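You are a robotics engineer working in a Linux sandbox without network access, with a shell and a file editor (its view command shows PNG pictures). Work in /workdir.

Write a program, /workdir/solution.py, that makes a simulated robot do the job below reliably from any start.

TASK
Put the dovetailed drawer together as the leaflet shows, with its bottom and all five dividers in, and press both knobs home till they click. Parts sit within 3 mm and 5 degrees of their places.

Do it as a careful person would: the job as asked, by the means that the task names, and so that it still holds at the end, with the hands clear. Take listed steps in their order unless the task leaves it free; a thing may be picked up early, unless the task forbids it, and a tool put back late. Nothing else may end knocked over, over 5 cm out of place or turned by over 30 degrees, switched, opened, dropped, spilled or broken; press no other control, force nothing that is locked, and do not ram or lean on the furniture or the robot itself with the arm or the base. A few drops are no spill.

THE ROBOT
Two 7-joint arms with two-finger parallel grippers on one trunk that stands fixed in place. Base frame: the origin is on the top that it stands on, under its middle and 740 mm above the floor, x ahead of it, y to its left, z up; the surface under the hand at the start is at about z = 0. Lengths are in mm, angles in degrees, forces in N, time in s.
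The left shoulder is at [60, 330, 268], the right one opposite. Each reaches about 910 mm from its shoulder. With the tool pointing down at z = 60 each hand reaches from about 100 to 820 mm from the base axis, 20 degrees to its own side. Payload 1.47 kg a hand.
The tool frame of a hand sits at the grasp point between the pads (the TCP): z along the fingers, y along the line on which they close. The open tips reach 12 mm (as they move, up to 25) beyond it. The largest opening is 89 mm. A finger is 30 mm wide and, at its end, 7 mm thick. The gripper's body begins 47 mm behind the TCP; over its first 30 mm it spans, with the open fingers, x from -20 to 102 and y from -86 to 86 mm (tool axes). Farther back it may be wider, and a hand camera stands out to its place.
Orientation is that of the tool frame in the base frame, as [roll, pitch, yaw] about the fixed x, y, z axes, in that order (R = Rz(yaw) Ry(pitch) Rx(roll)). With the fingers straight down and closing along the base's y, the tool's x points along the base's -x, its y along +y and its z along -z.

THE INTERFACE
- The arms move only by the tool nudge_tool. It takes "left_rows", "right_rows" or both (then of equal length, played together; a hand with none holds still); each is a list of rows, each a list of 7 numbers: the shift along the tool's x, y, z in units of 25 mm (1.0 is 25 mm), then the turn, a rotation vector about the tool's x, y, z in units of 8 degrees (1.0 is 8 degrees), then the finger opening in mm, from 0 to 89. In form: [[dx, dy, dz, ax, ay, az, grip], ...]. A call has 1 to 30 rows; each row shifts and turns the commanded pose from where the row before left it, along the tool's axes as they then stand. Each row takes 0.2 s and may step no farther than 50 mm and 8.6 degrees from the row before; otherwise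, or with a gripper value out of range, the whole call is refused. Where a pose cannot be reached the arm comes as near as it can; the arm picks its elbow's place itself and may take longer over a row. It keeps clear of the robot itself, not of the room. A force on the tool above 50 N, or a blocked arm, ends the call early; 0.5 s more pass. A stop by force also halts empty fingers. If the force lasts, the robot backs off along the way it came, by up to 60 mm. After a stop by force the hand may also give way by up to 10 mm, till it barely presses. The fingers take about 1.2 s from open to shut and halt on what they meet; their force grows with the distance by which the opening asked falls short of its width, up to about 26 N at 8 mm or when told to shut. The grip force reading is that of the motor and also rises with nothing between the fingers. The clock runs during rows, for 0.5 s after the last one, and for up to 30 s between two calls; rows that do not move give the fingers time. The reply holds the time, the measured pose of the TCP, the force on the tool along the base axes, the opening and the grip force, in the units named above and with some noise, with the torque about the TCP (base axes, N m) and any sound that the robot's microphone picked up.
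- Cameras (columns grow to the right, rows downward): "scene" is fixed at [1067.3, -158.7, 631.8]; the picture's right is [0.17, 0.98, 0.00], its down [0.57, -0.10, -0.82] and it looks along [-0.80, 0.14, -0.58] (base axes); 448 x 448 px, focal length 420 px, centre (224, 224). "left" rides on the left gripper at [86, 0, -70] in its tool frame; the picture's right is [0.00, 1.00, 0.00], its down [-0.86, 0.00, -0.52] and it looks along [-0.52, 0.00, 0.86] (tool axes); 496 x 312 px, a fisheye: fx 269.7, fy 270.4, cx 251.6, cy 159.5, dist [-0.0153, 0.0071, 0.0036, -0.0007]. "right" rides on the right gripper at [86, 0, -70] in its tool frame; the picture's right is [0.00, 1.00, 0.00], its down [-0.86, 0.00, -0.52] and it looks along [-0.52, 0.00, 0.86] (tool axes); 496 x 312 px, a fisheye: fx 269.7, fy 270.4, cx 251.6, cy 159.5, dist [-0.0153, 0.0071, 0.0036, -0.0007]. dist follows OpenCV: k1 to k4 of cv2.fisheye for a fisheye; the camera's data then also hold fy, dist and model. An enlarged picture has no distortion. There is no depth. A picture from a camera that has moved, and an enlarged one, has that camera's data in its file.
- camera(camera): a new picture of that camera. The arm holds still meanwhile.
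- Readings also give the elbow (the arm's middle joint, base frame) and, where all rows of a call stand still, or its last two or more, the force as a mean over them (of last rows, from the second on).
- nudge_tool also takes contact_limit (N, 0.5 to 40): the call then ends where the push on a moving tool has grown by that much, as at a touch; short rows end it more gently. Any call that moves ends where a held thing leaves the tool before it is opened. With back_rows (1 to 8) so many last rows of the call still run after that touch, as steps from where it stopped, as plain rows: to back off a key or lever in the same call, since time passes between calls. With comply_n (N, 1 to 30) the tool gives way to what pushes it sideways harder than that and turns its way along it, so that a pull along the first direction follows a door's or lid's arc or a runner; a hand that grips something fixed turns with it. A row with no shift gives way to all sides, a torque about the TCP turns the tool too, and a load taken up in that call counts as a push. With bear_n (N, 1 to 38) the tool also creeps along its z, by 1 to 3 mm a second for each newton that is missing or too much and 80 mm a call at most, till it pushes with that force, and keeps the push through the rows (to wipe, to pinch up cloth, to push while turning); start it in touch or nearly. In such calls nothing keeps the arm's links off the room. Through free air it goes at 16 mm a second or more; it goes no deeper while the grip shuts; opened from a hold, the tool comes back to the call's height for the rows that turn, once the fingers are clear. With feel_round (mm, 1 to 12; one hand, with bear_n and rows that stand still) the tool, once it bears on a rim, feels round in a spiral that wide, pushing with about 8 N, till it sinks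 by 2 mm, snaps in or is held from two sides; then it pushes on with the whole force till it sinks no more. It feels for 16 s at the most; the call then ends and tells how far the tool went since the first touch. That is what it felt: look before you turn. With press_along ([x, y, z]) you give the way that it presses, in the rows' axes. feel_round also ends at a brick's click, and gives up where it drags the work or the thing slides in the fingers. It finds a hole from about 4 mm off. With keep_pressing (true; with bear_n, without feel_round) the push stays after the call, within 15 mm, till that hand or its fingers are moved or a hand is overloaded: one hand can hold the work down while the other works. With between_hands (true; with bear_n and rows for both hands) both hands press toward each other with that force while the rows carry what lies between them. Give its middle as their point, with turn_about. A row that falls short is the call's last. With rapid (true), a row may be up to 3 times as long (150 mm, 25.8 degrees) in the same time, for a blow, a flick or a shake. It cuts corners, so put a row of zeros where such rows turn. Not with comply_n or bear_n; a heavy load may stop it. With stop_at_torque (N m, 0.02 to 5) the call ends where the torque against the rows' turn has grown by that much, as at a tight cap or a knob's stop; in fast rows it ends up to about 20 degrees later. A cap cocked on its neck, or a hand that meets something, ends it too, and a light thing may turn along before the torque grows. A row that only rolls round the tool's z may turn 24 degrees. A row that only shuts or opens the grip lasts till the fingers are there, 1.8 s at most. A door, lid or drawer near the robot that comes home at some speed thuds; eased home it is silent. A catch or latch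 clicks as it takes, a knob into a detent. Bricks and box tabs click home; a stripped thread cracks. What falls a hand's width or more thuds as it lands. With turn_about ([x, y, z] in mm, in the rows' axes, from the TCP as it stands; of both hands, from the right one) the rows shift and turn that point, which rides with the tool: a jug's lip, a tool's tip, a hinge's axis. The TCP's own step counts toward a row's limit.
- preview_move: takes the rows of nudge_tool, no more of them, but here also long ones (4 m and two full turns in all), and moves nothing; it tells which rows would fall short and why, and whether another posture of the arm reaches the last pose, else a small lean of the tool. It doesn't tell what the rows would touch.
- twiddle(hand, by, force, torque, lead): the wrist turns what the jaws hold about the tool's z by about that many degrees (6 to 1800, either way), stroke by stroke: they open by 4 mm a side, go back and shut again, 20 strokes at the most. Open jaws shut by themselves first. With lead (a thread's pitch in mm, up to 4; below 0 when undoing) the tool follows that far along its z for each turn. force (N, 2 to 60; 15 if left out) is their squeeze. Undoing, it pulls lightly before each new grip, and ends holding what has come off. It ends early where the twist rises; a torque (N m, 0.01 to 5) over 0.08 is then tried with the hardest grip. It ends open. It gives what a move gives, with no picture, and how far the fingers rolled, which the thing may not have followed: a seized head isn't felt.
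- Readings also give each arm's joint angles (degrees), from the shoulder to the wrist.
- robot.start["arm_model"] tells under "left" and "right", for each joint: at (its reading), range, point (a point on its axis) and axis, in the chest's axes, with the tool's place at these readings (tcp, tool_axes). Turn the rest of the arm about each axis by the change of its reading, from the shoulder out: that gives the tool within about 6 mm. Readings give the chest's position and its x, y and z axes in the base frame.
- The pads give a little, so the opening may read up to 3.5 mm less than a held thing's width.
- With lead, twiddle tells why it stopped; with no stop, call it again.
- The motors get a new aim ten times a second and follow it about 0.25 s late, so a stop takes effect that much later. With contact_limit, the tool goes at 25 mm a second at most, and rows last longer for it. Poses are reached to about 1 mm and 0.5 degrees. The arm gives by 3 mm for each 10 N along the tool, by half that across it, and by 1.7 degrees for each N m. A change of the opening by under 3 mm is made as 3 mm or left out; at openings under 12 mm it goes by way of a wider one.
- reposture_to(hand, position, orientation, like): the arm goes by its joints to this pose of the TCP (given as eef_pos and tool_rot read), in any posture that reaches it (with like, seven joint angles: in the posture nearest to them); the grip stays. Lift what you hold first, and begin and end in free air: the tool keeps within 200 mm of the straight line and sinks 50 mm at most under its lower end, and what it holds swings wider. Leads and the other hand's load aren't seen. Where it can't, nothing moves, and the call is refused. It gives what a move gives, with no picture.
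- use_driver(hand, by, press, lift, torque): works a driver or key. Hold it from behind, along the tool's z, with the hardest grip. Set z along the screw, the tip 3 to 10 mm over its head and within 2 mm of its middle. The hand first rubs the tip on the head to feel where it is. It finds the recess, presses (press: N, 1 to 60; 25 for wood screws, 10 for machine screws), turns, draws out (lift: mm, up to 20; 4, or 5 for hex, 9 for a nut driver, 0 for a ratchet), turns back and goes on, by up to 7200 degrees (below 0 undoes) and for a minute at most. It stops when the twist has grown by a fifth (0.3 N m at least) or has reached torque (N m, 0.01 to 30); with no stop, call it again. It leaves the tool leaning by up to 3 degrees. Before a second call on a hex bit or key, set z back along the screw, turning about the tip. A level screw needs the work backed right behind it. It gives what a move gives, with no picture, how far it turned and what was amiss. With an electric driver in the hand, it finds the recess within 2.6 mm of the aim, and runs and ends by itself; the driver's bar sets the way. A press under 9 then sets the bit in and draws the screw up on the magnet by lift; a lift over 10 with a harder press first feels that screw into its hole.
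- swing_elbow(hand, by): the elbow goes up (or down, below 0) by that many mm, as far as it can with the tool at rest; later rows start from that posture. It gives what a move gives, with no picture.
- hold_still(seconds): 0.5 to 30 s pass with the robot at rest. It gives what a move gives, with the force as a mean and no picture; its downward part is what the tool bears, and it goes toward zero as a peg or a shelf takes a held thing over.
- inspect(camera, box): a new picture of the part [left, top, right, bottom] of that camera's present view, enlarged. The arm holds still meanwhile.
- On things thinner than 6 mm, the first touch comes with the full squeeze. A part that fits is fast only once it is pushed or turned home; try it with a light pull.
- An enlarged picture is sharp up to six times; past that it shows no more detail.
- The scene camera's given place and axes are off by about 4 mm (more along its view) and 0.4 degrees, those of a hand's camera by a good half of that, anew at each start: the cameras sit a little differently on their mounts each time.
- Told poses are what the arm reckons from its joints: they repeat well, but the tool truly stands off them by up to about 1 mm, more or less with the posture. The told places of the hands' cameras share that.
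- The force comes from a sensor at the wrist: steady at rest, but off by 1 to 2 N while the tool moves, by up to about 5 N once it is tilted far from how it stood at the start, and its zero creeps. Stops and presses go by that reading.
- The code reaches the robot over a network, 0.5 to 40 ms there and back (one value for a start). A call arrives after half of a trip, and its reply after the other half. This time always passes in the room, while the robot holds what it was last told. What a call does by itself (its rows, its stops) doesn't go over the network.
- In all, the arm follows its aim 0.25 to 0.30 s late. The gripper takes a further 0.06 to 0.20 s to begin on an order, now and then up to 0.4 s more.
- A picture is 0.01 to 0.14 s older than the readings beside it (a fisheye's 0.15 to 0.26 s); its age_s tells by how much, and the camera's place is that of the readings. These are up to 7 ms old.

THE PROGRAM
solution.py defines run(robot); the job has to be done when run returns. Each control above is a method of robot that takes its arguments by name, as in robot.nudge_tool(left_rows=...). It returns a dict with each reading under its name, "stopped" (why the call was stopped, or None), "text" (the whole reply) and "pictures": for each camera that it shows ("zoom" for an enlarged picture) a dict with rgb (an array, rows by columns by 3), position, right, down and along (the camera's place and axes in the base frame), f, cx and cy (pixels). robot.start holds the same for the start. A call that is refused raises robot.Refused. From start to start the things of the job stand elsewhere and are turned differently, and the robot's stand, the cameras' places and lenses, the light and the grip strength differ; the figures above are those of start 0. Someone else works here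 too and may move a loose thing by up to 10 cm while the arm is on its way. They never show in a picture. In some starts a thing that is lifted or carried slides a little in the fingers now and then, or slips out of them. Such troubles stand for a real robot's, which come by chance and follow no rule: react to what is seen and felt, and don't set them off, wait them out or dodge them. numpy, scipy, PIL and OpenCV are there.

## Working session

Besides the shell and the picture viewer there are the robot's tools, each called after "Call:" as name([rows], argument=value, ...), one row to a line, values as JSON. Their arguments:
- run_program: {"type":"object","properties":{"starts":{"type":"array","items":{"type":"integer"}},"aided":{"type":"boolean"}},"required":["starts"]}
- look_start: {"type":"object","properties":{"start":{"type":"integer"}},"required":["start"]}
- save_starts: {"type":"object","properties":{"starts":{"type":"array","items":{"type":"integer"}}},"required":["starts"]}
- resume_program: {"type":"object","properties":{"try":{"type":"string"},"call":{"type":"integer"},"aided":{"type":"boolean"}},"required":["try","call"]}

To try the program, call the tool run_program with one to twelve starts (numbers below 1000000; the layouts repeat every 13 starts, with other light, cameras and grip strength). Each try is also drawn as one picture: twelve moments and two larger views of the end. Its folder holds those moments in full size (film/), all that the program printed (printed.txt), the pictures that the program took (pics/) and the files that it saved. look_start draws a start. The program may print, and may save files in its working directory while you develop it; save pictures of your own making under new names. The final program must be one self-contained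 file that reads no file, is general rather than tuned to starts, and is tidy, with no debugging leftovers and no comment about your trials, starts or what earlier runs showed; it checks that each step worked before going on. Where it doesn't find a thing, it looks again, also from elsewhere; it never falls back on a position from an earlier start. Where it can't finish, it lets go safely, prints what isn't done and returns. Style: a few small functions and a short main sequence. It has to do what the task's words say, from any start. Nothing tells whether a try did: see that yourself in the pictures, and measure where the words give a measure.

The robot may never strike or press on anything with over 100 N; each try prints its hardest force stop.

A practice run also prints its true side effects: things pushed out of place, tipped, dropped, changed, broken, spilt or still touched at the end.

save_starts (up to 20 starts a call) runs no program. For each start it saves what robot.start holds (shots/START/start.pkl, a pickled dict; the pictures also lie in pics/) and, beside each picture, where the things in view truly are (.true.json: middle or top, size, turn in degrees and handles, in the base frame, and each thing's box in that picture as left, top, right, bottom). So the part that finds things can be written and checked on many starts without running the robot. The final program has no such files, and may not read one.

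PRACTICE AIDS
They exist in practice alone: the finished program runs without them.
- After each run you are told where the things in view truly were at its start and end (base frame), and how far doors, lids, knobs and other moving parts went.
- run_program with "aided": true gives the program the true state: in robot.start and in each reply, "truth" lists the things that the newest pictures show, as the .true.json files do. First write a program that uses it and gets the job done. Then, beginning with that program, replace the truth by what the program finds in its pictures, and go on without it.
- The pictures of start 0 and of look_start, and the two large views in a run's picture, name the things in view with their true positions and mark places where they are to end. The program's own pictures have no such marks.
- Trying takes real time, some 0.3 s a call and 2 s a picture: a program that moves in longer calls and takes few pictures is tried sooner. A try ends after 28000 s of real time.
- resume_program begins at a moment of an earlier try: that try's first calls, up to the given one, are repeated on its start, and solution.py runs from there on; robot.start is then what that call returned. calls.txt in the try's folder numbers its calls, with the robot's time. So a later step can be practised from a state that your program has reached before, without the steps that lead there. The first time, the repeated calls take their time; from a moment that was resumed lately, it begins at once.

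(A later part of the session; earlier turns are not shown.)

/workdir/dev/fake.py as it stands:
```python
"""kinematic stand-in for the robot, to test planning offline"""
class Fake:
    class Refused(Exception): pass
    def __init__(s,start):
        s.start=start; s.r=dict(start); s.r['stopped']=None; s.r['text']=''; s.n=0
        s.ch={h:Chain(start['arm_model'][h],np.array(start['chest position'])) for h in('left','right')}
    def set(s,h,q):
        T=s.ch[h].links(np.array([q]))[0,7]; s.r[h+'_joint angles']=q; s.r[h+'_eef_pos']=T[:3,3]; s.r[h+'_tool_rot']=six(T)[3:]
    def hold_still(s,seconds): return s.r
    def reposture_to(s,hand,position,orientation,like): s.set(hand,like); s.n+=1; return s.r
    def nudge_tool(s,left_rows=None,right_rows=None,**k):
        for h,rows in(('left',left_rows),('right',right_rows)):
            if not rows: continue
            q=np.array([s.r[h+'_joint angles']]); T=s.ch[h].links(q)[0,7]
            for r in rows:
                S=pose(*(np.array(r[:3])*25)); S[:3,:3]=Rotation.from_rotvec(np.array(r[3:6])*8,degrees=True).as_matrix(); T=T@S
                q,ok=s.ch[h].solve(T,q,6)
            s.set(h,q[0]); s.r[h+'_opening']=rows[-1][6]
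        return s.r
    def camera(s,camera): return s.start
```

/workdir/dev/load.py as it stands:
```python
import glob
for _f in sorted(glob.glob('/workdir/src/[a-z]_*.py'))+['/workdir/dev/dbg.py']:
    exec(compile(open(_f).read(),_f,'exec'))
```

```bash
cd /workdir && cat src/i_job.py src/j_hands.py
```

```text
# ---------------------------------------------------------------- the drawer and where to build it

TILT = 40


class Kit:
    """The parts of the drawer, each with its seat in the drawer."""

    def __init__(self):
        self.drawer = Body("drawer", (232, 18, 62), local=LOST)
        self.front, self.back = make_front(), make_back()
        self.sides = [make_side("left side", -1), make_side("right side", 1)]
        self.rack, (self.bottom, *self.dividers) = make_rack()
        self.knobs = [Knob(), Knob()]
        self.boards = [self.front, *self.sides, self.back]
        self.parts = self.boards + [self.rack, self.bottom] + self.dividers + self.knobs
        seats = [pose(y=-9)] + [pose(x, SIDE_Y, rz=90) for x in (-SIDE_X, SIDE_X)] + [pose(0, BACK_Y, 12), None]
        seats += [pose(0, 0, 10, rx=-90)] + [pose(0, y, 12) for y in LONG_Y]
        seats += [pose(SHORT_X[k], np.mean(LONG_Y), 12, rz=90) for k in (1, 0, 2)]
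        seats += [pose(x, -35.5, HOLE_Z, rz=90) for x in (-HOLE_X, HOLE_X)]
        for part, seat in zip(self.parts, seats):
            part.seat = seat
            part.local = LOST if part.parent is None else part.local


def grasps(part):
    """Tool poses on the part with which it can be set in; the end of a board that lies under the camera stays in view."""
    if part.name == "knob":
        return holds(part)[:1]
    length, _, height = part.size
    shift = 0 if part.name == "front" else max(0, length / 2 - 76)
    depth = {"front": 31, "long divider": 18, "short divider": 18}.get(part.name, 22)
    flips = (0,) if "side" in part.name else (0, 180)
    return [pose(rz=flip) @ pose(-shift, 0, height + 25 - depth) @ DOWN for flip in flips]


def holds(part):
    """Tool poses on the part with which it can be taken from above, as it now stands or lies."""
    if part.name == "knob":
        ways = [(0, 0, -3, 14.6)] + [(lean, skew, -8 * np.sign(lean), 16) for lean in (25, -25, 45, -45) for skew in (0, 25, -25)
                                     if abs(lean) == 45 or not skew]
        return [inv(Knob.LYING) @ pose(z=12.9, ry=lean, rz=flip + skew) @ pose(shift, 0, height) @ DOWN
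                for flip in (0, 180) for lean, skew, shift, height in ways]
    length, thickness, height = part.size
    found = grasps(part) + [pose(z=height, rx=180) @ grasp for grasp in grasps(part)]
    for end, face, flip in product((-1, 1), (90, -90), (0, 180)) if height < 80 else ():
        over = max(tip_reach(height) + 0.7 - thickness / 2, 18)
        found.append(pose(end * (length / 2 - 18), 0, height / 2, rx=face) @ pose(z=over, rz=flip) @ DOWN)
    return [hold for hold in found if (part.world() @ hold)[2, 2] < -0.68]


def span(part, hold):
    """The part's width between the fingers."""
    return part.size[1 if abs(hold[1, 1]) > 0.7 else 2]


def seats(part):
    """The poses in the drawer that are equally right for the part."""
    alike = part.name not in ("front", "left side", "right side", "knob")
    return [part.seat, part.seat @ pose(rz=180)] if alike else [part.seat]


def tilted(site, angle):
    """The drawer's pose when it is tipped over the outer lower edge of its front."""
    return site @ pose(y=-18) @ pose(rx=angle) @ pose(y=18)


def backing(x):
    """The pose of the shut fingers that stand behind the back."""
    return pose(x, BACK_Y + 22, 43, rz=-90) @ DOWN


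def pressing(knob, before):
    """The pose of the shut fingers that stand so far before the head of a seated knob."""
    return knob.seat @ pose(-24.5 - before, 0, 12) @ DOWN


def way_in(site, part, seat, grasp):
    """The tool's poses from the part's seat outward."""
    if part.name == "bottom":
        return [tilted(site, TILT) @ pose(y=y) @ seat @ grasp for y in (0, 160)] + [
            tilted(site, TILT) @ pose(0, 175, 50) @ seat @ grasp]
    T = site @ seat @ grasp
    if part.name == "knob":
        out = site @ pose(y=-25) @ seat @ grasp
        return [T, out, raised(out, 110)]
    return [T, raised(T, 130)]


def way_up(part, hold):
    """The tool's poses from a hold to where it is free of the part, and the opening for that way."""
    T = part.world() @ hold
    return [T, T @ pose(z=-40 if part.name == "bottom" else -130)], span(part, hold) + (12 if part.name == "knob" else 18)


def helping(site, part, kit):
    """The ways in which the other hand can hold the drawer meanwhile, each as (poses, opening)."""
    if part.name == "bottom":
        holds = [kit.front.seat @ grasp for grasp in grasps(kit.front)]
        return [([tilted(site, TILT) @ T, site @ T, raised(site @ T, 130)], 36) for T in holds]
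    if part.name == "knob":
        T = site @ backing(part.seat[0, 3])
        return [([T, raised(T, 130)], 0)]
    return []


def ways_to_pick(cell, part, bodies):
    """The usable holds of the part where it is, as (cost, arm, hold)."""
    others = [b for b in bodies if b is not part]
    picks = [(arm.plan(*way_up(part, hold), bodies=others, other_q=ASIDE)[0] + 20 * abs(hold[0, 1]), arm, hold)
             for arm in cell.arms for hold in holds(part)]
    return sorted((pick for pick in picks if pick[0] < HOPELESS), key=lambda pick: pick[0])


Way = namedtuple("Way", "cost picker hold arm grasp seat aid", defaults=[None] * 6)


def best_way(cell, kit, site, part, bodies, picks):
    """The cheapest way to bring the part to its seat, with the picker's own hold or passed to the other hand."""
    best = Way(HOPELESS)
    for passed, (pick_cost, picker, hold), grasp in product((False, True), picks, grasps(part)):
        if passed:
            suits = part.name == "bottom" or part.name != "knob" and hold[:3, 2] @ grasp[:3, 2] < 0.5
        else:
            suits = np.less(gap(hold, grasp), (40, 40) if picker.held else (25, 12)).all()
        arm, grasp, pick_cost = (picker.other, grasp, pick_cost + 8) if passed else (picker, hold, pick_cost)
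        if not suits or pick_cost + 2 > best.cost:
            continue
        aids = [(*arm.other.plan(poses, opening, bodies=[b for b in bodies if b not in (kit.front, kit.back)], other_q=ASIDE), poses)
                for poses, opening in helping(site, part, kit)] or [(0, [ASIDE], None)]
        aid_cost, aid_path, aid = min(aids, key=lambda a: a[0])
        for seat in seats(part) if pick_cost + aid_cost < best.cost else ():
            cost, _ = arm.plan(way_in(site, part, seat, grasp), part.size[1] + 6, bodies=bodies, other_q=aid_path[0])
            best = min(best, Way(pick_cost + aid_cost + cost, picker, hold, arm, grasp, seat, aid), key=lambda w: w.cost)
    return best


def free_room(cell, bodies):
    """A map of the distance to the table's edge, or to the nearest thing on it."""
    ground = cell.ground
    free = ground.table & (ground.height < 20) & ~ground.under(bodies, 5)
    return ground.CELL * (ndimage.distance_transform_edt(free) - ndimage.distance_transform_edt(~free))


def choose_site(cell, kit):
    """A free place for the drawer at which the arms can do every step."""
    fixed = [cell.stand, cell.top, kit.rack]
    standing = [p for p in kit.parts if p is not kit.front and p not in kit.knobs]
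    patch = lambda xs, ys: np.array([(x, y, 0) for x in xs for y in ys], float)
    foot, ahead = patch(np.linspace(-112, 112, 9), np.linspace(-18, 146, 7)), patch((-70, -35, 0, 35, 70), (-70, -45, 165))
    now, later = free_room(cell, standing), free_room(cell, [kit.rack])
    middles, ranked = patch(range(100, 600, 20), range(-400, 420, 20)), []
    for yaw in range(0, 360, 15):
        turn = pose(rz=yaw) @ pose(y=-64)
        room = cell.ground.at(now, middles[:, None] + apply(turn, foot)).min(1)
        spare = cell.ground.at(later, middles[:, None] + apply(turn, ahead)).min(1)
        knobs = sum((abs(apply(inv(turn), k.world()[:3, 3] - middles)[:, :2] - (0, 45)) < (145, 135)).all(1) for k in kit.knobs)
        wrists = [middles[:, None] + apply(turn, [(0, -s * 250 + 100, 0)]) for s in (1, -1)]
        reach = [[abs(norm(w[:, 0, :2] - arm.chain.point[0, :2], axis=1) - 330) for arm in cell.arms] for w in wrists]
        strain = np.minimum(reach[0][0] + reach[1][1], reach[0][1] + reach[1][0])
        cost = np.maximum(35 - room, 0) / 4 + np.maximum(15 - spare, 0) / 5 + 2 * knobs + strain / 80
        ranked += [(c, pose(*m) @ turn) for c, m in zip(cost[room > 10], middles[room > 10])]
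    checks = [kit.bottom, kit.knobs[0], kit.knobs[1], *kit.sides, kit.back, kit.dividers[0], kit.dividers[-1], kit.front]
    scene = {p: fixed + (standing if p in kit.boards[:3] else kit.dividers if p is kit.bottom else []) for p in checks}
    picks = {p: ways_to_pick(cell, p, fixed) for p in checks if p not in kit.knobs}
    picks.update({k: [(0, arm, grasps(k)[0]) for arm in cell.arms] for k in kit.knobs})
    best, tried = (np.inf, None), []
    for cost, site in sorted(ranked, key=lambda entry: entry[0]):
        if len(tried) == 14 or cost + 8 > best[0]:
            break
        if all(gap(site, T)[0] > 50 or gap(site, T)[1] > 25 for T in tried):
            tried.append(site)
            for part in checks:
                if cost < best[0] and picks[part]:
                    others = [b for b in scene[part] if b is not part]
                    cost += best_way(cell, kit, site, part, others, picks[part]).cost - picks[part][0][0]
            best = min(best, (cost, site), key=lambda entry: entry[0])
    if best[1] is None:
        raise Trouble("there is no room to build the drawer")
    return best[1]


def take_stock(cell, kit):
    """Survey the table, and find the drawer and every part that is not in it."""
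    holders = [body for body in (kit.drawer, kit.rack) if any(part.parent is body for part in kit.parts)]
    groups = [[body] for body in holders] + [[kit.front], [kit.back], kit.sides, [kit.bottom], kit.dividers[:2],
                                             kit.dividers[2:], kit.knobs]
    groups = [loose for group in groups if (loose := [part for part in group if part.parent is None])]
    hunches = [Trial(part, part.local, part.pivot) for group in groups for part in group if part.local is not LOST]
    for hunch in hunches:
        hunch.part.local = LOST
    cell.parts = kit.parts
    cell.survey()
    for fallen, group in product((False, True), groups):
        lost = [part for part in group if part.local is LOST]
        if lost:
            locate(cell, lost, fallen, [hunch for hunch in hunches if hunch.part in lost])
            if lost[0] in (kit.front, *kit.sides) and not hunches:
                calibrate(cell, kit.boards + [kit.rack])
    cell.ground = Ground(cell.room, cell.views, kit.parts)
    cell.choose_homes()


# ---------------------------------------------------------------- handling

def in_hand(part):
    """How unsure the pose of a part between the fingers is."""
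    return (1.5, 0.7, 1.5, 0, 4, 2) if part.name == "knob" else (2, 1, 2, 0.3, 1, 0.3)


def spot(arm, part, search):
    """Measure where a loose part stands."""
    unsure = {"knob": (3, 3, 0.7, 0, 0, 10), "bottom": (3, 1.5, 0.7, 3, 0, 1)}.get(part.name, (3, 3, 0.7, 0.3, 0, 1.5))
    before, upright = part.local, part.world()[2, 2]
    if refit(arm.look(*ends(part, (1 + upright) / 2)), arm.cell.bodies, {part: unsure}, search)[part] < SURE:
        part.local = before
        raise Trouble(f"the {part.name} is not where it was")


def close_on(arm, part, hold):
    """Go the last way in to a hold, and shut the fingers on the part."""
    T = part.world() @ hold
    arm.move(T @ pose(z=-30))
    if not arm.move(T, step=3, contact_limit=5) and gap(T, arm.hand.local)[0] > 3:
        raise Trouble(f"the fingers meet something on their way to the {part.name}")
    offset = arm.steer(T, along=T[:3, 2])
    arm.move(grip=0, wait=1)
    if abs(arm.opening - span(part, hold)) > 3.5:
        raise Trouble(f"the fingers have missed the {part.name}")
    return offset


def take(arm, part):
    """Note that the part is now between the fingers, which have centred it."""
    part.attach(arm.hand)
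    across = part.local[:3, 1 + np.argmax(abs(part.local[1, 1:3]))]
    square = np.eye(4)
    square[:3, :3] = Rotation.align_vectors([(0, np.sign(across[1]), 0)], [across])[0].as_matrix()
    part.local = pose(y=-apply(square @ part.local, part.middle)[1]) @ square @ part.local
    part.pivot, arm.held = pose(z=-14) @ part.local, part


def let_go(arm, parent=None):
    part, arm.held = arm.held, None
    part.attach(parent)
    part.pivot = Knob.LYING if part.name == "knob" else pose(72, 0, -10) if "side" in part.name and parent else np.eye(4)
    arm.move(grip=arm.opening + 12, wait=1)


def pick(arm, part, hold):
    """Take the part and lift it."""
    way, opening = way_up(part, hold)
    arm.move(grip=opening, wait=1)
    arm.cell.go(arm, way, opening)
    spot(arm, part, 8)
    arm.move(part.world() @ hold @ pose(z=-36))
    spot(arm, part, 4)
    close_on(arm, part, hold)
    take(arm, part)
    clear = arm.aim @ inv(way[0]) @ way[1]
    if not (arm.move(arm.aim @ pose(z=-25), step=6) and arm.move(clear)):
        raise Trouble(f"the {part.name} does not come up")


def put_down(arm, goal):
    """Stand the held part on the table."""
    part = arm.held
    grasp = inv(part.local)
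    arm.cell.go(arm, [goal @ grasp, raised(goal @ grasp, 130)], part.size[1] + 12)
    refit(arm.look(*ends(part)), arm.cell.bodies, {part: in_hand(part)}, 6, part)
    T = goal @ inv(part.local)
    arm.move(raised(T, 130), raised(T, 12))
    if arm.move(raised(T, -10), step=1.2, contact_limit=3):
        raise Trouble(f"the {part.name} did not meet the table")
    let_go(arm)
    part.local = goal @ pose(*(inv(goal) @ part.local)[:2, 3])
    arm.move(raised(arm.aim, 130))
    spot(arm, part, 6)


def way_to_take(T):
    """The taker's poses from its grasp outward; from the last one it sees the face of the part."""
    return [T, T @ pose(z=-70), T @ pose(0, np.copysign(110, T[2, 1]), -70)]


def meeting(giver, grasp):
    """The posture in which the giver best offers its part for this grasp of the other hand."""
    part, taker, best = giver.held, giver.other, (HOPELESS, None)
    inward, lever = -90 * np.sign(giver.chain.point[0, 1]), apply(part.pivot, part.middle)
    for place, turn, dip, roll in product(((400, 0, 300), (330, 0, 400), (470, 0, 380)), (0, 35, -35), (0, 45), range(0, 360, 90)):
        T = pose(*place, rz=inward + turn) @ pose(ry=90 + dip) @ pose(rz=roll) @ pose(*-(part.local @ grasp)[:3, 3] / 2)
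        U, twist = T @ part.local @ grasp, abs(np.cross(lever, T[2, :3])[1]) / 20
        if best[0] > 4 + twist and U[1, 2] * inward < 0 and U[2, 2] < 0.1:
            cost, path = giver.plan([T, T @ pose(z=-100)], giver.opening + 12, other_q=taker.home)
            if cost + twist < best[0]:
                cost += twist + taker.plan(way_to_take(U), part.size[1] + 18, other_q=path[0])[0]
                best = min(best, (cost, path[0]), key=lambda entry: entry[0])
    return best[1]


def hand_over(giver, grasp):
    """Pass the held part to the other hand."""
    part, taker, cell = giver.held, giver.other, giver.cell
    if (part.local @ grasp)[2, 2] > 0.5:  # the bottom is alike at both edges: count the free one as its top
        part.local, part.pivot = (T @ pose(z=part.size[2], rx=180) for T in (part.local, part.pivot))
    cell.rest(taker)
    posture, opening = meeting(giver, grasp), part.size[1] + 18
    if posture is None or not giver.swing(posture):
        raise Trouble(f"the hands cannot meet with the {part.name}")
    taker.move(grip=opening, wait=1)
    cell.go(taker, way_to_take(part.world() @ grasp), opening)
    for back, search in ((70, 8), (36, 4), (36, 3)):
        if refit(taker.look(*ends(part)), cell.bodies, {part: (2, 2, 2, 0.5, 1, 0.5)}, search, part)[part] < SURE:
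            raise Trouble(f"the {taker.name} hand does not see the {part.name}")
        taker.move(part.world() @ grasp @ pose(z=-back))
    close_on(taker, part, grasp)
    let_go(giver)
    take(taker, part)
    giver.move(giver.aim @ pose(z=-100))
```

```bash
cd /workdir && ls; ls runs 2>/dev/null | tail -20; cat dev/fl.py dev/trace.py dev/why.py dev/ed.py
```

```text
build.py
dev
mont.py
pics
runs
shots
show.py
solution.py
src
start0
033_start62
033_start63
033_start64
033_start65
033_start66
033_start67
033_start68
034_start69
035_start70
035_start71
035_start72
035_start73
035_start74
035_start75
035_start76
035_start77
035_start78
035_start79
035_start80
035_start81
"""fl.py run from to [m]: the last fit of each call in short, with events (m: also moves)"""
import sys,re
run,a,b=sys.argv[1],int(sys.argv[2]),int(sys.argv[3]); out=[]; moves=len(sys.argv)>4
sq=lambda s:re.sub(r' +',' ',s).replace('[ ','[').replace(' ]',']').replace('-0. ','0 ').replace('0. ','0 ').replace('. ',' ').replace('.]',']')
for l in open(f'/workdir/runs/{run}/log.txt'):
    m=re.match(r'(\d+) \d+s (.*)',l)
    if not m or not a<=int(m[1])<=b: continue
    n,t=m[1],m[2]
    if t.startswith('FIT#'):
        if out and out[-1].startswith(n+' F'): out.pop()
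        out.append(f"{n} F{t.split()[0][4:]}/{t.split()[1]}v")
    elif re.match(r' {5,}[a-z]',t):
        k=re.match(r' +([a-z ]+) (\d\.\d\d)(?: err (\[.*\]) yaw (\S+) tilt (\S+))?',t)
        nm=''.join(w[0] for w in k[1].split()) if ' ' in k[1] else k[1][:3]
        out[-1]+=sq(f" {nm} {k[2][1:] if k[2][0]=='0' else '1'}"+(f"{k[3]}{k[4]}"+(f"/{k[5]}" if k[5] not in('0','90') else '') if k[3] and 'divider' not in k[1] else ''))
    elif re.match(r'(>>|LEFT|PROUD|FEEL|KNOB|Setb|REFUSED|LOCATE|ENDED)',t): out.append(n+' '+sq(t)[:150])
    elif moves and re.match(r' +(nudge|repos)',t):
        t=re.sub(r'the force on the tool changed by as much as was asked.*','TOUCH',t).replace(' limNone','').replace('stopped in row','@'); t=re.sub(r' M \[.*?\]','',t); t=t if sys.argv[4]=='q' else re.sub(r' q \[.*?\]','',t)
        out.append(n+sq(t)[:170])
print('\n'.join(out))
# ---- development tracing
import glob, pickle, time, traceback, builtins
np.set_printoptions(precision=1, suppress=True, linewidth=200)
def six(T): return np.r_[T[:3,3],angles_of(T)]
class Spy:
    def __init__(s,robot,n=0): s.r=robot; s.n=n; s.start=robot.start; s.Refused=robot.Refused; s.seen=[]; s.last=s.start; s.t=0
    def __getattr__(s,tool):
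        def f(**a):
            s.n+=1
            try: r=getattr(s.r,tool)(**a)
            except s.Refused as e: s.n-=1; log('REFUSED',tool,e,np.array(a.get('like',0)),np.array(s.last[a.get('hand','left')+'_joint angles']),a.get('hand'),np.array(s.last[('right' if a.get('hand')=='left' else 'left')+'_joint angles'])); raise
            s.t=r.get('time',s.t); s.last=r if 'time' in r else s.last
            for k,p in (r.get('pictures') or {}).items(): p['file']=f'{s.n:03d}_{k}'
            if r.get('truth') and tool=='camera': s.seen=r['truth']
            if tool in('nudge_tool','reposture_to'):
                h=a.get('hand') or ('left' if 'left_rows' in a else 'right')
                extra={k:v for k,v in r.items() if 'sound' in k or 'heard' in k}
                rows=a.get(h+'_rows',[])
                log(f"   {tool[:5]} {h[0]} n{len(rows)} lim{a.get('contact_limit')} pos {np.array(r[h+'_eef_pos'])} rot {np.array(r[h+'_tool_rot'])} F {np.array(r[h+'_ft_force'])} M {r[h+'_ft_torque']} o {r[h+'_opening']} q {np.array(r[h+'_joint angles']).round().astype(int)}",r['stopped'] or '',extra or '',[l for l in r['text'].split('\n') if not l.startswith(('time','left_','right_','stops so far','chest','left joints','right joints'))] or '')
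            return r
        return f
LOG=open('log.txt','w'); FITS=[]; DEV={}
def log(*a): builtins.print(DEV['spy'].n,f"{DEV['spy'].t:.0f}s",*a,file=LOG,flush=True)
def say(*a): log(*a); builtins.print(*a)
def print(*a): (say if str(a[0]).startswith(('Setback','Not done','The drawer')) else log)(*a,*([f"@{DEV['spy'].n}"] if str(a[0]).startswith('Setback') else []))
def everything(): return DEV['kit'].parts+[DEV['kit'].drawer]+[x for a in DEV['cell'].arms for x in(a.hand,a.camera,a.witness)]
def snapshot():
    B=everything(); return [(b.local,None if b.parent is None else B.index(b.parent),b.pivot,b.boxes) for b in B]
TRUE={'front':'oak drawer front','left side':'left drawer side','right side':'right drawer side','back':'drawer back','bottom':'plywood drawer bottom','knob':'walnut knob'}
def versus(b):
    ts=[t for t in getattr(DEV['spy'],'seen',[]) if t['name']==TRUE.get(b.name,b.name)]
    if not ts: return ''
    W=b.world(); c=apply(W,(11,0,0) if b.name=='knob' else b.middle); t=min(ts,key=lambda t:norm(c-t['centre']))
    return f"err {W[:3,:3].T@(c-t['centre'])} yaw {(yaw_of(W)-t['yaw']+45)%90-45:.1f} tilt {t['tilt']}"
_fit=fit
def fit(views,bodies,free,search=0,shown=None):
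    if not DEV.get('on'): return _fit(views,bodies,free,search,shown)
    B=everything(); before=snapshot(); old={b:b.local for b in free}; r=_fit(views,bodies,free,search,shown)
    FITS.append(dict(views=[({k:v for k,v in w.picture.items() if k!='rgb'},B.index(w.camera),{B.index(h):T for h,T in w.hands.items()}) for w in views],before=before,after=snapshot(),free={B.index(b):u for b,u in free.items()},search=search,n=DEV['spy'].n))
    if len(free)==1 and tuple(list(free.values())[0])==(3,1,3,0.3,3,0.3): FITS.pop(); return r
    log(f'FIT#{len(FITS)-1}',len(views),'views;',*[f'{b.name}: moved {six(b.pivot@inv(old[b])@b.local@inv(b.pivot))};' for b in free])
    for b,v in r.items(): log(f'       {b.name} {share(v):.2f}',versus(b))
    return r
def traced(name):
    f=globals()[name]
    def g(*a,**k):
        tag=[x.name for x in a if isinstance(x,(Body,Arm))]
        if name in STEPS:
            DEV['on']=True; c=DEV['cell']
            pickle.dump(dict(n=DEV['spy'].n,bodies=snapshot(),arms=[(x.aim,x.grip,x.mount,x.home,x.camera.table_tones) for x in c.arms],q=[x.q for x in c.arms],pressed=[k.pressed for k in DEV['kit'].knobs]),open(f"state_{DEV['spy'].n}.pkl",'wb'))
            if not DEV.get('g'): DEV['g']=1; pickle.dump({k:v.astype(np.float32) if v.dtype==float else v for k,v in c.ground.__dict__.items()},open(f"ground_{DEV['spy'].n}.pkl",'wb'))
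        if name=='take_stock': DEV['on']=False; DEV['g']=0
        log('>>',name,*tag); r=f(*a,**k); log('<<',name,*tag,r if isinstance(r,(bool,np.bool_)) else ''); return r
    globals()[name]=g
STEPS=[n for n in('stand_front','drop_in','slide_in_bottom','set_knob','press_again') if n in globals()]
for _n in STEPS+[n for n in('take_stock','choose_site','pick','put_down','hand_over','meeting','relay','set_aside','stand_clear','finish') if n in globals()]: traced(_n)
_plan,_route=Arm.plan,Arm.route
def route(s,goal,attempt=0):
    t=time.process_time(); r=_route(s,goal,attempt)
    if r is None or len(r)>2: log('ROUTE',s.name,attempt,None if r is None else len(r),s.q.round(),goal.round(),f'{time.process_time()-t:.1f}s',*([s.clashes(np.linspace(s.q,goal,9),s.opening,s.held,margin=30).round().astype(int).tolist()] if r is None else []))
    return r
Arm.route=route
_go=Cell.go
def go(s,arm,poses,opening,**k):
    try: return _go(s,arm,poses,opening,**k)
    except Trouble:
        B=[b for b in s.bodies if b is not k.get('without')]
        for oq in (ASIDE,None):
            cost,path=arm.plan(poses,opening,bodies=B,other_q=oq); log('GOFAIL',oq,cost,*([] if path is None else [arm.clashes(path,opening,bodies=B,other_q=oq).max(1),path[-1],six(poses[0])]))
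        raise
Cell.go=go
_prep=prepare
def prepare(c,k,s):
    if len(s)>DEV.get('max',3): raise SystemError('too many setbacks')
    return _prep(c,k,s)
_Cell,_Kit,_run=Cell,Kit,run
def Cell(r): DEV['cell']=_Cell(r); return DEV['cell']
def Kit(): DEV['kit']=_Kit(); return DEV['kit']
def resumed(robot):
    cell,kit=Cell(robot),Kit(); cell.parts=kit.parts; D=f'/workdir/runs/{RESUME[0]}'
    S=pickle.load(open(f'{D}/state_{RESUME[1]}.pkl','rb')); B=everything()
    for b,(T,p,pv,bx) in zip(B,S['bodies']): b.local,b.parent,b.pivot=T,None if p is None else B[p],pv
    for a,s in zip(cell.arms,S['arms']): a.aim,a.grip,a.mount,a.home,a.camera.table_tones=s
    cell.ground.__dict__.update({k:v.astype(float) if v.dtype==np.float32 else v for k,v in pickle.load(open(max([f for f in glob.glob(D+'/ground_*.pkl') if int(f.split('_')[-1][:-4])<=RESUME[1]] or [D+'/ground.pkl'],key=lambda f:(len(f),f)),'rb')).items()})
    for k,p in zip(kit.knobs,S.get('pressed',(0,0))): k.pressed=p
    for b in B:
        if b.local[0,3]<-2900: b.local=LOST
    cell.call('hold_still',seconds=0.5); cell.choose_homes()
    _p=prepare; globals().update(Cell=lambda r:cell,Kit=lambda:kit,prepare=lambda c,k,s:s and _p(c,k,s)); _run(robot)
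def run(robot):
    DEV['spy']=Spy(robot)
    if 'RESUME' in globals(): DEV['spy'].start=DEV['spy'].last=pickle.load(open(f'/workdir/runs/{RESUME[0]}/start.pkl','rb')); DEV['spy'].n=RESUME[1]
    pickle.dump(DEV['spy'].start,open('start.pkl','wb'))
    try: (resumed if 'RESUME' in globals() else _run)(DEV['spy'])
    except Exception as e: say('ENDED',DEV['spy'].n,repr(e)); log(traceback.format_exc())
    c=DEV['cell']; pickle.dump(FITS,open('fits.pkl','wb'))
    pickle.dump([({k:v for k,v in w.picture.items() if k!='rgb'},w.camera.parent.name,{b.name:T for b,T in w.hands.items()},np.packbits(w.own)) for w in c.views],open('views.pkl','wb'))
    builtins.print('calls',DEV['spy'].n,'t',DEV['spy'].t)
"""why.py start: loads the last state of a smoke run; helpers to break down plan costs"""
import os,sys,glob,pickle; os.environ['OPENBLAS_NUM_THREADS']='1'
exec(open('/workdir/dev/load.py').read()); exec(open('/workdir/dev/fake.py').read())
np.set_printoptions(precision=0,suppress=True,linewidth=200)
def load(D,n=None,start=None):
    c=Cell(Fake(pickle.load(open((start or D)+'/start.pkl','rb')))); k=Kit(); c.parts=k.parts
    num=lambda f:int(f.split('_')[-1][:-4])
    f=f'{D}/state_{n}.pkl' if n else max(glob.glob(D+'/state_*.pkl'),key=os.path.getmtime); S=pickle.load(open(f,'rb'))
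    B=k.parts+[k.drawer]+[x for a in c.arms for x in(a.hand,a.camera,a.witness)]
    for b,(T,p,pv,bx) in zip(B,S['bodies']): b.local,b.parent,b.pivot=T,None if p is None else B[p],pv
    for a,s in zip(c.arms,S['arms']): a.aim,a.grip,a.mount,a.home,a.camera.table_tones=s; a.q=a.chain.solve(a.aim,a.home[None])[0][0]
    g=max([g for g in glob.glob(D+'/ground_*.pkl') if num(g)<=num(f)] or [D+'/ground.pkl'],key=os.path.getmtime)
    c.ground.__dict__.update({k:v.astype(float) if v.dtype==np.float32 else v for k,v in pickle.load(open(g,'rb')).items()})
    for a,q in zip(c.arms,S.get('q',())): a.q=q
    c.choose_homes()
    return c,k
def parts_of(a,q,opening,bodies,other_q):
    return f'things/self/ground {a.clashes(q,opening,bodies=bodies,other_q=other_q,swung=False).max(1)} swung {a.clashes(q[-1:],opening,bodies=bodies,other_q=other_q)[1]} strain {a.chain.strain(q).max():.0f} q {q[0]}'
def picks(c,p):
    others=[b for b in c.bodies if b is not p]
    for a in c.arms:
        for i,h in enumerate(holds(p)):
            w,o=way_up(p,h); cost,path=a.plan(w,o,bodies=others,other_q=ASIDE)
            if cost<1e4: print(p.name,p.world()[:3,3],a.name,i,f'{cost:.0f}',parts_of(a,path,o,others,ASIDE))
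"""editing helpers that warn instead of stopping"""
def sub(f,a,b):
    s=open(f).read()
    if a not in s: print('MISSING',f,a[:70]); return
    open(f,'w').write(s.replace(a,b,1))
def cut(f,a,b,new):
    s=open(f).read()
    if a not in s or (b and b not in s[s.index(a):]): print('MISSING',f,a[:70]); return
    i=s.index(a); j=s.index(b,i) if b else len(s); open(f,'w').write(s[:i]+new+s[j:])
```

```bash
cd /workdir && for s in 70 71 74 77 78 80 81; do echo "== $s"; grep -nE ">> (set_knob|relay|press_again|pick . knob|pick .* knob)|Setback|KNOB|LEFT knob" runs/035_start$s/log.txt | cut -d: -f2- | cut -c1-110 | sed -n '/set_knob\|relay/,$p' | head -24; done
```

```text
== 70
1061 1309s >> set_knob knob
1061 1309s >> pick right knob
1118 1385s LEFT knob [1.4 1.4] 1.4
1122 1396s KNOB 24 True [-8.8  0.3 -0.4]
1125 1400s >> set_knob knob
1125 1400s >> relay knob
1125 1400s >> pick left knob
1142 1425s Setback: the fingers meet something on their way to the knob. @1142
1239 1610s >> set_knob knob
1239 1610s >> relay knob
1239 1610s >> pick right knob
1251 1635s Setback: the fingers meet something on their way to the knob. @1251
1348 1818s >> set_knob knob
1348 1818s >> relay knob
1348 1818s >> pick left knob
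1365 1846s Setback: the fingers meet something on their way to the knob. @1365
1464 2032s >> set_knob knob
1464 2032s >> relay knob
1464 2032s >> pick left knob
1481 2061s Setback: the fingers meet something on their way to the knob. @1481
== 71
1191 1557s >> set_knob knob
1191 1557s >> pick left knob
1248 1630s LEFT knob [1.9 1.9] 0.3
1252 1641s KNOB 24 True [-7.5 -0.6  0.3]
1255 1646s >> set_knob knob
1255 1646s >> relay knob
1255 1646s >> pick right knob
1269 1668s Setback: the fingers meet something on their way to the knob. @1269
1364 1858s >> set_knob knob
1364 1858s >> relay knob
1364 1858s >> pick right knob
1376 1878s Setback: the fingers meet something on their way to the knob. @1376
1471 2058s >> set_knob knob
1471 2058s >> relay knob
1471 2058s >> pick right knob
1483 2078s Setback: the fingers meet something on their way to the knob. @1483
== 74
1030 1279s >> set_knob knob
1030 1279s >> pick right knob
1085 1352s LEFT knob [1.2 1.2] 0.5
1089 1362s KNOB 24 True [-9.4 -0.1 -0.1]
1092 1368s >> set_knob knob
1092 1368s >> relay knob
1092 1368s >> pick left knob
1130 1424s >> pick right knob
1192 1512s LEFT knob [0.8 0.8] 0.3
1196 1523s Setback: a knob is not in its hole. @1196
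1305 1732s >> set_knob knob
1305 1732s >> pick right knob
1320 1759s Setback: the knob is not where it was. @1320
1493 2082s >> set_knob knob
1493 2082s Setback: the knob is not to be seen. @1493
1591 2275s >> set_knob knob
1591 2275s >> pick right knob
1605 2297s Setback: the fingers meet something on their way to the knob. @1605
== 77
1003 1214s >> set_knob knob
1003 1214s >> relay knob
1003 1214s >> pick left knob
1037 1270s >> pick right knob
1095 1347s LEFT knob [1.4 1.4] 0.4
1099 1358s KNOB 24 True [-8.4  0.7  0.5]
1102 1362s >> set_knob knob
1102 1362s >> pick right knob
1164 1441s LEFT knob [0.8 0.8] 0.3
1168 1452s Setback: a knob is not in its hole. @1168
1328 1756s >> set_knob knob
1328 1756s Setback: the knob is not to be seen. @1328
1486 2044s >> set_knob knob
1486 2044s Setback: the knob is not to be seen. @1486
1637 2321s >> set_knob knob
1637 2321s Setback: the knob is not to be seen. @1637
== 78
118 240s >> relay knob
118 240s >> pick left knob
1104 1341s >> set_knob knob
1104 1341s >> pick left knob
1161 1406s LEFT knob [11. 11.] 0.9
1165 1412s LEFT knob [3.5 3.5] 1.2
1183 1427s LEFT knob [3.1 3.1] 1.4
1187 1430s LEFT knob [3.1 3.1] 1.1
1201 1442s LEFT knob [3.2 3.2] 1.2
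1205 1445s LEFT knob [3.4 3.4] 1.2
1206 1447s Setback: the knob does not go in. @1206
1212 1459s >> set_knob knob
1250 1503s LEFT knob [3. 3.] 1.3
1254 1506s LEFT knob [3.4 3.4] 1.2
1270 1520s LEFT knob [2.9 2.9] 1.1
1274 1524s LEFT knob [3.4 3.4] 1.7
1291 1538s LEFT knob [3.1 3.1] 1.3
1295 1541s LEFT knob [3.3 3.3] 1.5
1296 1544s Setback: the knob does not go in. @1296
1302 1555s >> set_knob knob
1339 1597s LEFT knob [2.9 2.9] 1.0
1343 1601s LEFT knob [3. 3.] 1.4
1363 1617s LEFT knob [2.6 2.6] 1.5
1367 1628s KNOB 24 True [-6.8  3.4  0.6]
== 80
1264 1592s >> set_knob knob
1264 1592s >> pick left knob
1327 1672s LEFT knob [3.1 3.1] 0.8
1331 1675s LEFT knob [3.7 3.7] 1.3
1351 1691s LEFT knob [3.1 3.1] 0.9
1355 1694s LEFT knob [3.3 3.4] 0.9
1371 1707s LEFT knob [3.4 3.4] 0.7
1375 1710s LEFT knob [3.4 3.4] 0.8
1376 1712s Setback: the knob does not go in. @1376
1382 1724s >> set_knob knob
1423 1771s LEFT knob [3. 3.] 0.9
1427 1775s LEFT knob [3.7 3.7] 1.2
1445 1790s LEFT knob [3.8 3.8] 0.9
1449 1793s LEFT knob [3.5 3.5] 0.5
1465 1807s LEFT knob [3.5 3.5] 0.9
1469 1810s LEFT knob [3.7 3.7] 0.9
1470 1813s Setback: the knob does not go in. @1470
== 81
1205 1483s >> set_knob knob
1205 1483s >> relay knob
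1205 1483s >> pick right knob
1239 1531s >> pick left knob
1296 1610s LEFT knob [3.2 3.2] 0.6
1300 1614s LEFT knob [3.3 3.3] 1.0
1318 1628s LEFT knob [3.8 3.8] 1.1
1322 1632s LEFT knob [4. 4.] 1.1
1335 1644s LEFT knob [3.9 3.9] 1.4
1339 1647s LEFT knob [4.2 4.2] 1.2
1340 1650s Setback: the knob does not go in. @1340
1347 1662s >> set_knob knob
1386 1713s LEFT knob [3.1 3.1] 0.7
1390 1717s LEFT knob [3.4 3.4] 0.7
1409 1731s LEFT knob [13.3 13.3] 0.4
1413 1735s LEFT knob [14. 14.] 0.9
1431 1749s LEFT knob [4.4 4.4] 1.3
1435 1753s LEFT knob [4.2 4.2] 1.0
1436 1755s Setback: the knob does not go in. @1436
1438 1759s Setback: the knob has slipped out of the left hand. @1438
```

```bash
cd /workdir && python3 dev/fl.py 035_start74 1186 1196 m; echo; python3 dev/fl.py 035_start77 1160 1168 m;  echo; python3 dev/fl.py 035_start77 1092 1099 m; echo; python3 dev/fl.py 035_start70 1125 1142 m; ls runs/035_start77/pics | sed -n '1,3p'; ls runs/035_start77/film
```

```text
1186 nudge l n3 pos [342.5 15.8 103.5] rot [-179.8 0.1 104.2] F [-0.3 -0.5 0.7] o 0.0 
1187 nudge l n15 lim6 pos [342.5 15.5 42.7] rot [-179.9 0.1 104.1] F [-0.1 -0.6 0.3] o 0.0 
1188 nudge l n1 pos [343.4 12.1 42.9] rot [-179.9 0.1 104.2] F [-0.6 0.3 0.7] o 0.0 
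1189 nudge r n19 lim10 pos [388.9 -170.4 48.7] rot [-179.7 16.4 -75.6] F [0.9 -1.6 0.7] o 24.5 @ 19 (right hand): TOUCH
1192 F95/2v fro .79[-1.3 -0.6 -0.1]0.1 ls .89[0.2 1.2 -0.1]0.3 rs .00[-1.1 1.2 -0.1]0.1 bac .05[1.1 0.5 -0.1]0.1 bot .00[-0.9 0.1 -0.6]0.1 ld .00 ld .33 sd .00 sd .15 sd .05 kno .85[-0.4 1.1 -0.1]0.1 kno 1[0 0.4 -0.3]-3.6/89
1192 LEFT knob [0.8 0.8] 0.3
1193 nudge r n1 pos [389 -170.4 48.7] rot [-179.7 16.4 -75.1] F [0.4 -0.7 0.6] o 36.4 
1194 nudge r n8 pos [395.4 -199.1 46.7] rot [-179.8 0.2 -75.4] F [-0.1 -0.9 -0.1] o 36.4 
1195 nudge r n1 pos [395.4 -199.1 46.7] rot [-179.8 0.2 -75.4] F [-0.1 -0.9 -0.2] o 0.0 
1196 nudge r n25 lim24 pos [388.9 -175.4 47] rot [179.9 -0.3 -76.2] F [6 -23.7 2.1] o 0.0 {'heard': 'snap'} ['heard: snap']
1196 Setback: a knob is not in its hole @1196
1196 >> stand_clear

1160 nudge l n1 pos [384.7 47.9 42.8] rot [180 -0.1 74.6] F [0.4 0.2 0.1] o 0.0 
1161 nudge r n20 lim10 pos [334.5 -133.1 47.8] rot [179.8 15.4 -106.4] F [0.5 0 0.5] o 24.8 @ 19 (right hand): TOUCH
1164 F93/2v fro .79[-0.3 -0.9 -0.2]-0.2 ls .90[-0.8 0.5 -0.2]0.5 rs .00[-1.4 0.9 -0.2]0.2 bac .00[-0.5 0.4 -0.2]-0.2 bot .00[-1 0.2 -1.5]-0.2 ld .00 ld .50 sd .00 sd .45 sd .00 kno .80[-0.4 0.8 -0.2]-0.2 kno .93[-0.2 0.4 -0.2]-0.5
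1164 LEFT knob [0.8 0.8] 0.3
1165 nudge r n1 pos [334.5 -133.1 47.8] rot [179.8 15.4 -105.9] F [0.2 0.8 -0.1] o 36.3 
1166 nudge r n8 pos [327.7 -162.8 46.3] rot [-179.9 0.2 -104.9] F [0.2 0.8 0] o 36.3 
1167 nudge r n1 pos [327.7 -162.8 46.2] rot [-179.9 0.2 -104.9] F [0.3 0.8 0] o 0.0 
1168 nudge r n25 lim24 pos [333.5 -137.7 45.8] rot [179.7 -0.4 -105.5] F [-5.2 -20.2 7.3] o 0.0 {'heard': 'snap'} ['heard: snap']
1168 Setback: a knob is not in its hole @1168
1168 >> stand_clear

1092 nudge r n20 lim10 pos [241.8 -117.2 47.6] rot [179.8 14.6 -104.4] F [-0.4 -0.3 0.4] o 24.4 @ 17 (right hand): TOUCH
1095 F86/2v fro .84[0.6 -0.6 -0.4]0.5 ls .00[-0.5 0.3 -0.4]0.5 rs .92[-0.5 -0.3 -0.4]0.8 bac .00[-0.6 -0.2 -0.4]0.5 bot .00[-0.2 0.4 -0.9]0.5 ld .00 ld .45 sd .00 sd .00 sd .25 kno .95[-0.5 0.6 -0.2]5.7/91
1095 LEFT knob [1.4 1.4] 0.4
1096 nudge r n1 pos [241.8 -117.3 47.6] rot [-179.8 14.9 -104.3] F [0.3 0.7 -0.1] o 35.9 
1097 nudge r n8 pos [235.3 -145.8 47.1] rot [-179.7 0.3 -104.4] F [0 0.8 -0.2] o 35.9 
1098 nudge r n1 pos [235.3 -145.8 47] rot [-179.7 0.3 -104.4] F [0.1 0.9 -0.1] o 0.0 
1099 nudge r n24 lim24 pos [239.6 -123.8 46.1] rot [-179.9 -0.2 -104.4] F [0.2 -0.2 -0.1] o 0.0 @ 23 (right hand): TOUCH
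1099 KNOB 24 True [-8.4 0.7 0.5]

1125 nudge l n6 pos [297.7 11.8 172.5] rot [180 0.4 90.4] F [0.2 0.5 0.2] o 0.0 
1125 >> set_knob knob
1125 >> relay knob
1125 >> pick left knob
1126 nudge l n1 pos [297.8 11.3 172.4] rot [-180 0.3 90.4] F [0 0.3 0.3] o 36.9 
1127 repos r n0 pos [345.6 -399.2 343.8] rot [-176.6 1.1 -72.7] F [0.9 -1 -1.1] o 0.0 
1128 repos r n0 pos [147.7 -572.8 505.2] rot [-179.6 -3.2 -70] F [0.9 -1 -0.8] o 0.0 
1129 repos l n0 pos [280.3 -55.1 169.6] rot [176.4 15.1 38.2] F [-0.6 0.3 0.2] o 36.9 
1130 repos l n0 pos [278.1 -114.9 171.3] rot [153.7 9.7 -12.9] F [-1.5 -0.2 -0.7] o 36.9 
1131 repos l n0 pos [287.9 -166.1 169.1] rot [147.6 -20.3 -52.8] F [-2 0.2 -0.8] o 36.9 
1132 repos l n0 pos [307 -206.2 162] rot [179.8 -45 -105.1] F [-2.7 -0.3 -1.1] o 36.9 
1133 nudge l n5 pos [186.2 -206 122.2] rot [179.8 -45 -105] F [-2.7 0.2 -0.9] o 36.9 
1136 F81/2v kno .97[1.1 -0.5 0.6]-37.5/75
1137 nudge l n4 pos [167.5 -269.7 55.8] rot [179.7 -45 -105] F [-2.5 0.3 -0.9] o 36.9 
1140 F82/2v kno .98[1.3 -0.6 0.5]-37.5/75
1141 nudge l n1 pos [166.5 -272.9 51.5] rot [179.7 -44.9 -105.5] F [-2.7 0.1 -0.8] o 36.9 
1142 nudge l n10 lim5 pos [165.9 -274.6 50.6] rot [179.7 -45 -105.5] F [-2.6 0.4 -1.1] o 36.9 ["left hand out of reach, approached as far as the arm can: row 2 (row 2: the ar
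1142 Setback: the fingers meet something on their way to the knob @1142
1142 >> stand_clear
000_left.json
000_left.png
000_right.json
00_0s.png
01_48s.png
02_82s.png
03_239s.png
04_371s.png
05_577s.png
06_793s.png
07_1089s.png
08_1346s.png
09_1657s.png
10_1965s.png
11_2321s.png
```

```bash
cd /workdir && for n in 1142 1251 1365 1481; do grep -E "^$n .*nudge" runs/035_start70/log.txt | cut -c1-520; done; echo; for n in 1269 1376 1483; do grep -E "^$n .*nudge" runs/035_start71/log.txt | cut -c1-520; done; python3 dev/fl.py 035_start71 1255 1269 q; grep -l "out of reach" runs/03[345]*/log.txt; grep -hE "out of reach" runs/03[345]*/log.txt | sed -E 's/.*(left|right) hand out of reach/\1/' | cut -c1-260 | sed -E 's/[0-9]+/N/g' | sort | uniq -c | sort -rn | head
```

```text
1142 1425s    nudge l n10 lim5 pos [ 165.9 -274.6   50.6] rot [ 179.7  -45.  -105.5] F [-2.6  0.4 -1.1] M [-0.15, -0.26, 0.28] o 36.9 q [  80   31   -1  113  107   20 -127]   ["left hand out of reach, approached as far as the arm can: row 2 (row 2: the arm would meet the robot's body; short by 3.0 mm and 0.0 degrees)"]
1251 1635s    nudge r n18 lim5 pos [ 152.8 -259.3   65.7] rot [180.  -44.8 -80.4] F [ 0.9 -1.3 -1. ] M [0.05, 0.1, -0.07] o 36.9 q [ 139  -41  -74  165  -46   90 -165]   
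1365 1846s    nudge l n10 lim5 pos [ 166.5 -275.5   48.8] rot [-179.9  -45.  -105.6] F [-2.8  0.  -0.7] M [-0.08, -0.31, 0.29] o 36.9 q [  80   32   -1  113  108   20 -128]   ["left hand out of reach, approached as far as the arm can: row 3 (row 3: the arm would meet the robot's body; short by 3.0 mm and 0.0 degrees)"]
1481 2061s    nudge l n10 lim5 pos [ 165.5 -275.3   48. ] rot [-179.9  -44.9 -105.8] F [-2.5  0.  -0.8] M [-0.08, -0.26, 0.25] o 36.9 q [  80   32   -1  113  108   20 -128]   ["left hand out of reach, approached as far as the arm can: row 3 (row 3: the arm would meet the robot's body; short by 3.0 mm and 0.0 degrees)"]

1269 1668s    nudge r n11 lim5 pos [ 120.4 -424.3   55.6] rot [179.7 -45.1 177.7] F [-0.1 -0.1  0.6] M [-0.02, 0.01, 0.02] o 36.7 q [-81 -22  62 168   2  65 153]   
1376 1878s    nudge r n11 lim5 pos [ 120.  -423.8   55.1] rot [-180.   -44.8  177.7] F [ 0.   0.2 -0.6] M [-0.07, 0.14, 0.06] o 36.7 q [-80 -22  62 169   2  65 153]   
1483 2078s    nudge r n11 lim5 pos [ 119.  -423.8   55. ] rot [-179.9  -45.2  177.5] F [ 0.  -0.2 -0.1] M [-0.01, 0.13, 0.02] o 36.7 q [-81 -22  63 168   2  65 153]   
1255 nudge r n6 pos [349.8 -174.9 173.7] rot [179.8 0.2 -76] F [0 -0.1 -0.2] o 0.0 q [26 -24 2 149 1 54 103] 
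1255 >> set_knob knob
1255 >> relay knob
1255 >> pick right knob
1256 nudge r n1 pos [350.1 -174.7 173.5] rot [179.7 0.2 -75.9] F [0.1 -0.1 0] o 36.7 q [26 -24 2 149 1 54 103] 
1257 repos l n0 pos [399.3 305.2 369.5] rot [175.3 0.1 77.5] F [0.3 0.2 -1.3] o 0.0 q [-44 -38 32 122 21 88 60] 
1258 repos l n0 pos [147.6 572.4 505.3] rot [179.7 -3 70] F [0.1 0.3 -0.9] o 0.0 q [-69 -33 -1 100 0 110 0] 
1259 repos r n0 pos [353.5 -402.3 217.2] rot [-178 3.5 -150.4] F [-0.1 0.2 0.1] o 36.7 q [-22 -37 7 152 6 61 131] 
1260 repos r n0 pos [186.3 -427.4 122.1] rot [179.7 -45.1 177.2] F [0.1 -0.1 0.3] o 36.7 q [-80 -25 60 154 3 82 152] 
1263 F82/2v kno .95[0.2 -0.2 0.9]36.8/75
1264 nudge r n4 pos [121.3 -423.6 56.4] rot [179.7 -45.2 177.8] F [0 -0.3 0] o 36.7 q [-81 -22 62 168 2 65 153] 
1267 F83/2v kno .99[-0.2 -0.1 1.2]36.7/75
1268 nudge r n1 pos [120.4 -424.2 55.5] rot [179.7 -45.1 177.8] F [0 0 0.5] o 36.7 q [-81 -22 62 168 2 65 153] ["right hand out of reach, approached as far as the arm can: ro
1269 nudge r n11 lim5 pos [120.4 -424.3 55.6] rot [179.7 -45.1 177.7] F [-0.1 -0.1 0.6] o 36.7 q [-81 -22 62 168 2 65 153] 
1269 Setback: the fingers meet something on their way to the knob @1269
1269 >> stand_clear
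runs/033_start60/log.txt
runs/035_start70/log.txt
runs/035_start71/log.txt
runs/035_start72/log.txt
runs/035_start73/log.txt
     19 left, approached as far as the arm can: row N (row N: the arm would meet the robot's body; short by N.N mm and N.N degrees)"]
      5 right, approached as far as the arm can: row N (row N: the arm would meet the robot's body; short by N.N mm and N.N degrees)"]
      2 right, approached as far as the arm can: row N (row N: the arm is stretched; short by N.N mm and N.N degrees)']
      1 right, approached as far as the arm can: row N (row N: the arm would meet the other arm; short by N.N mm and N.N degrees)']
```

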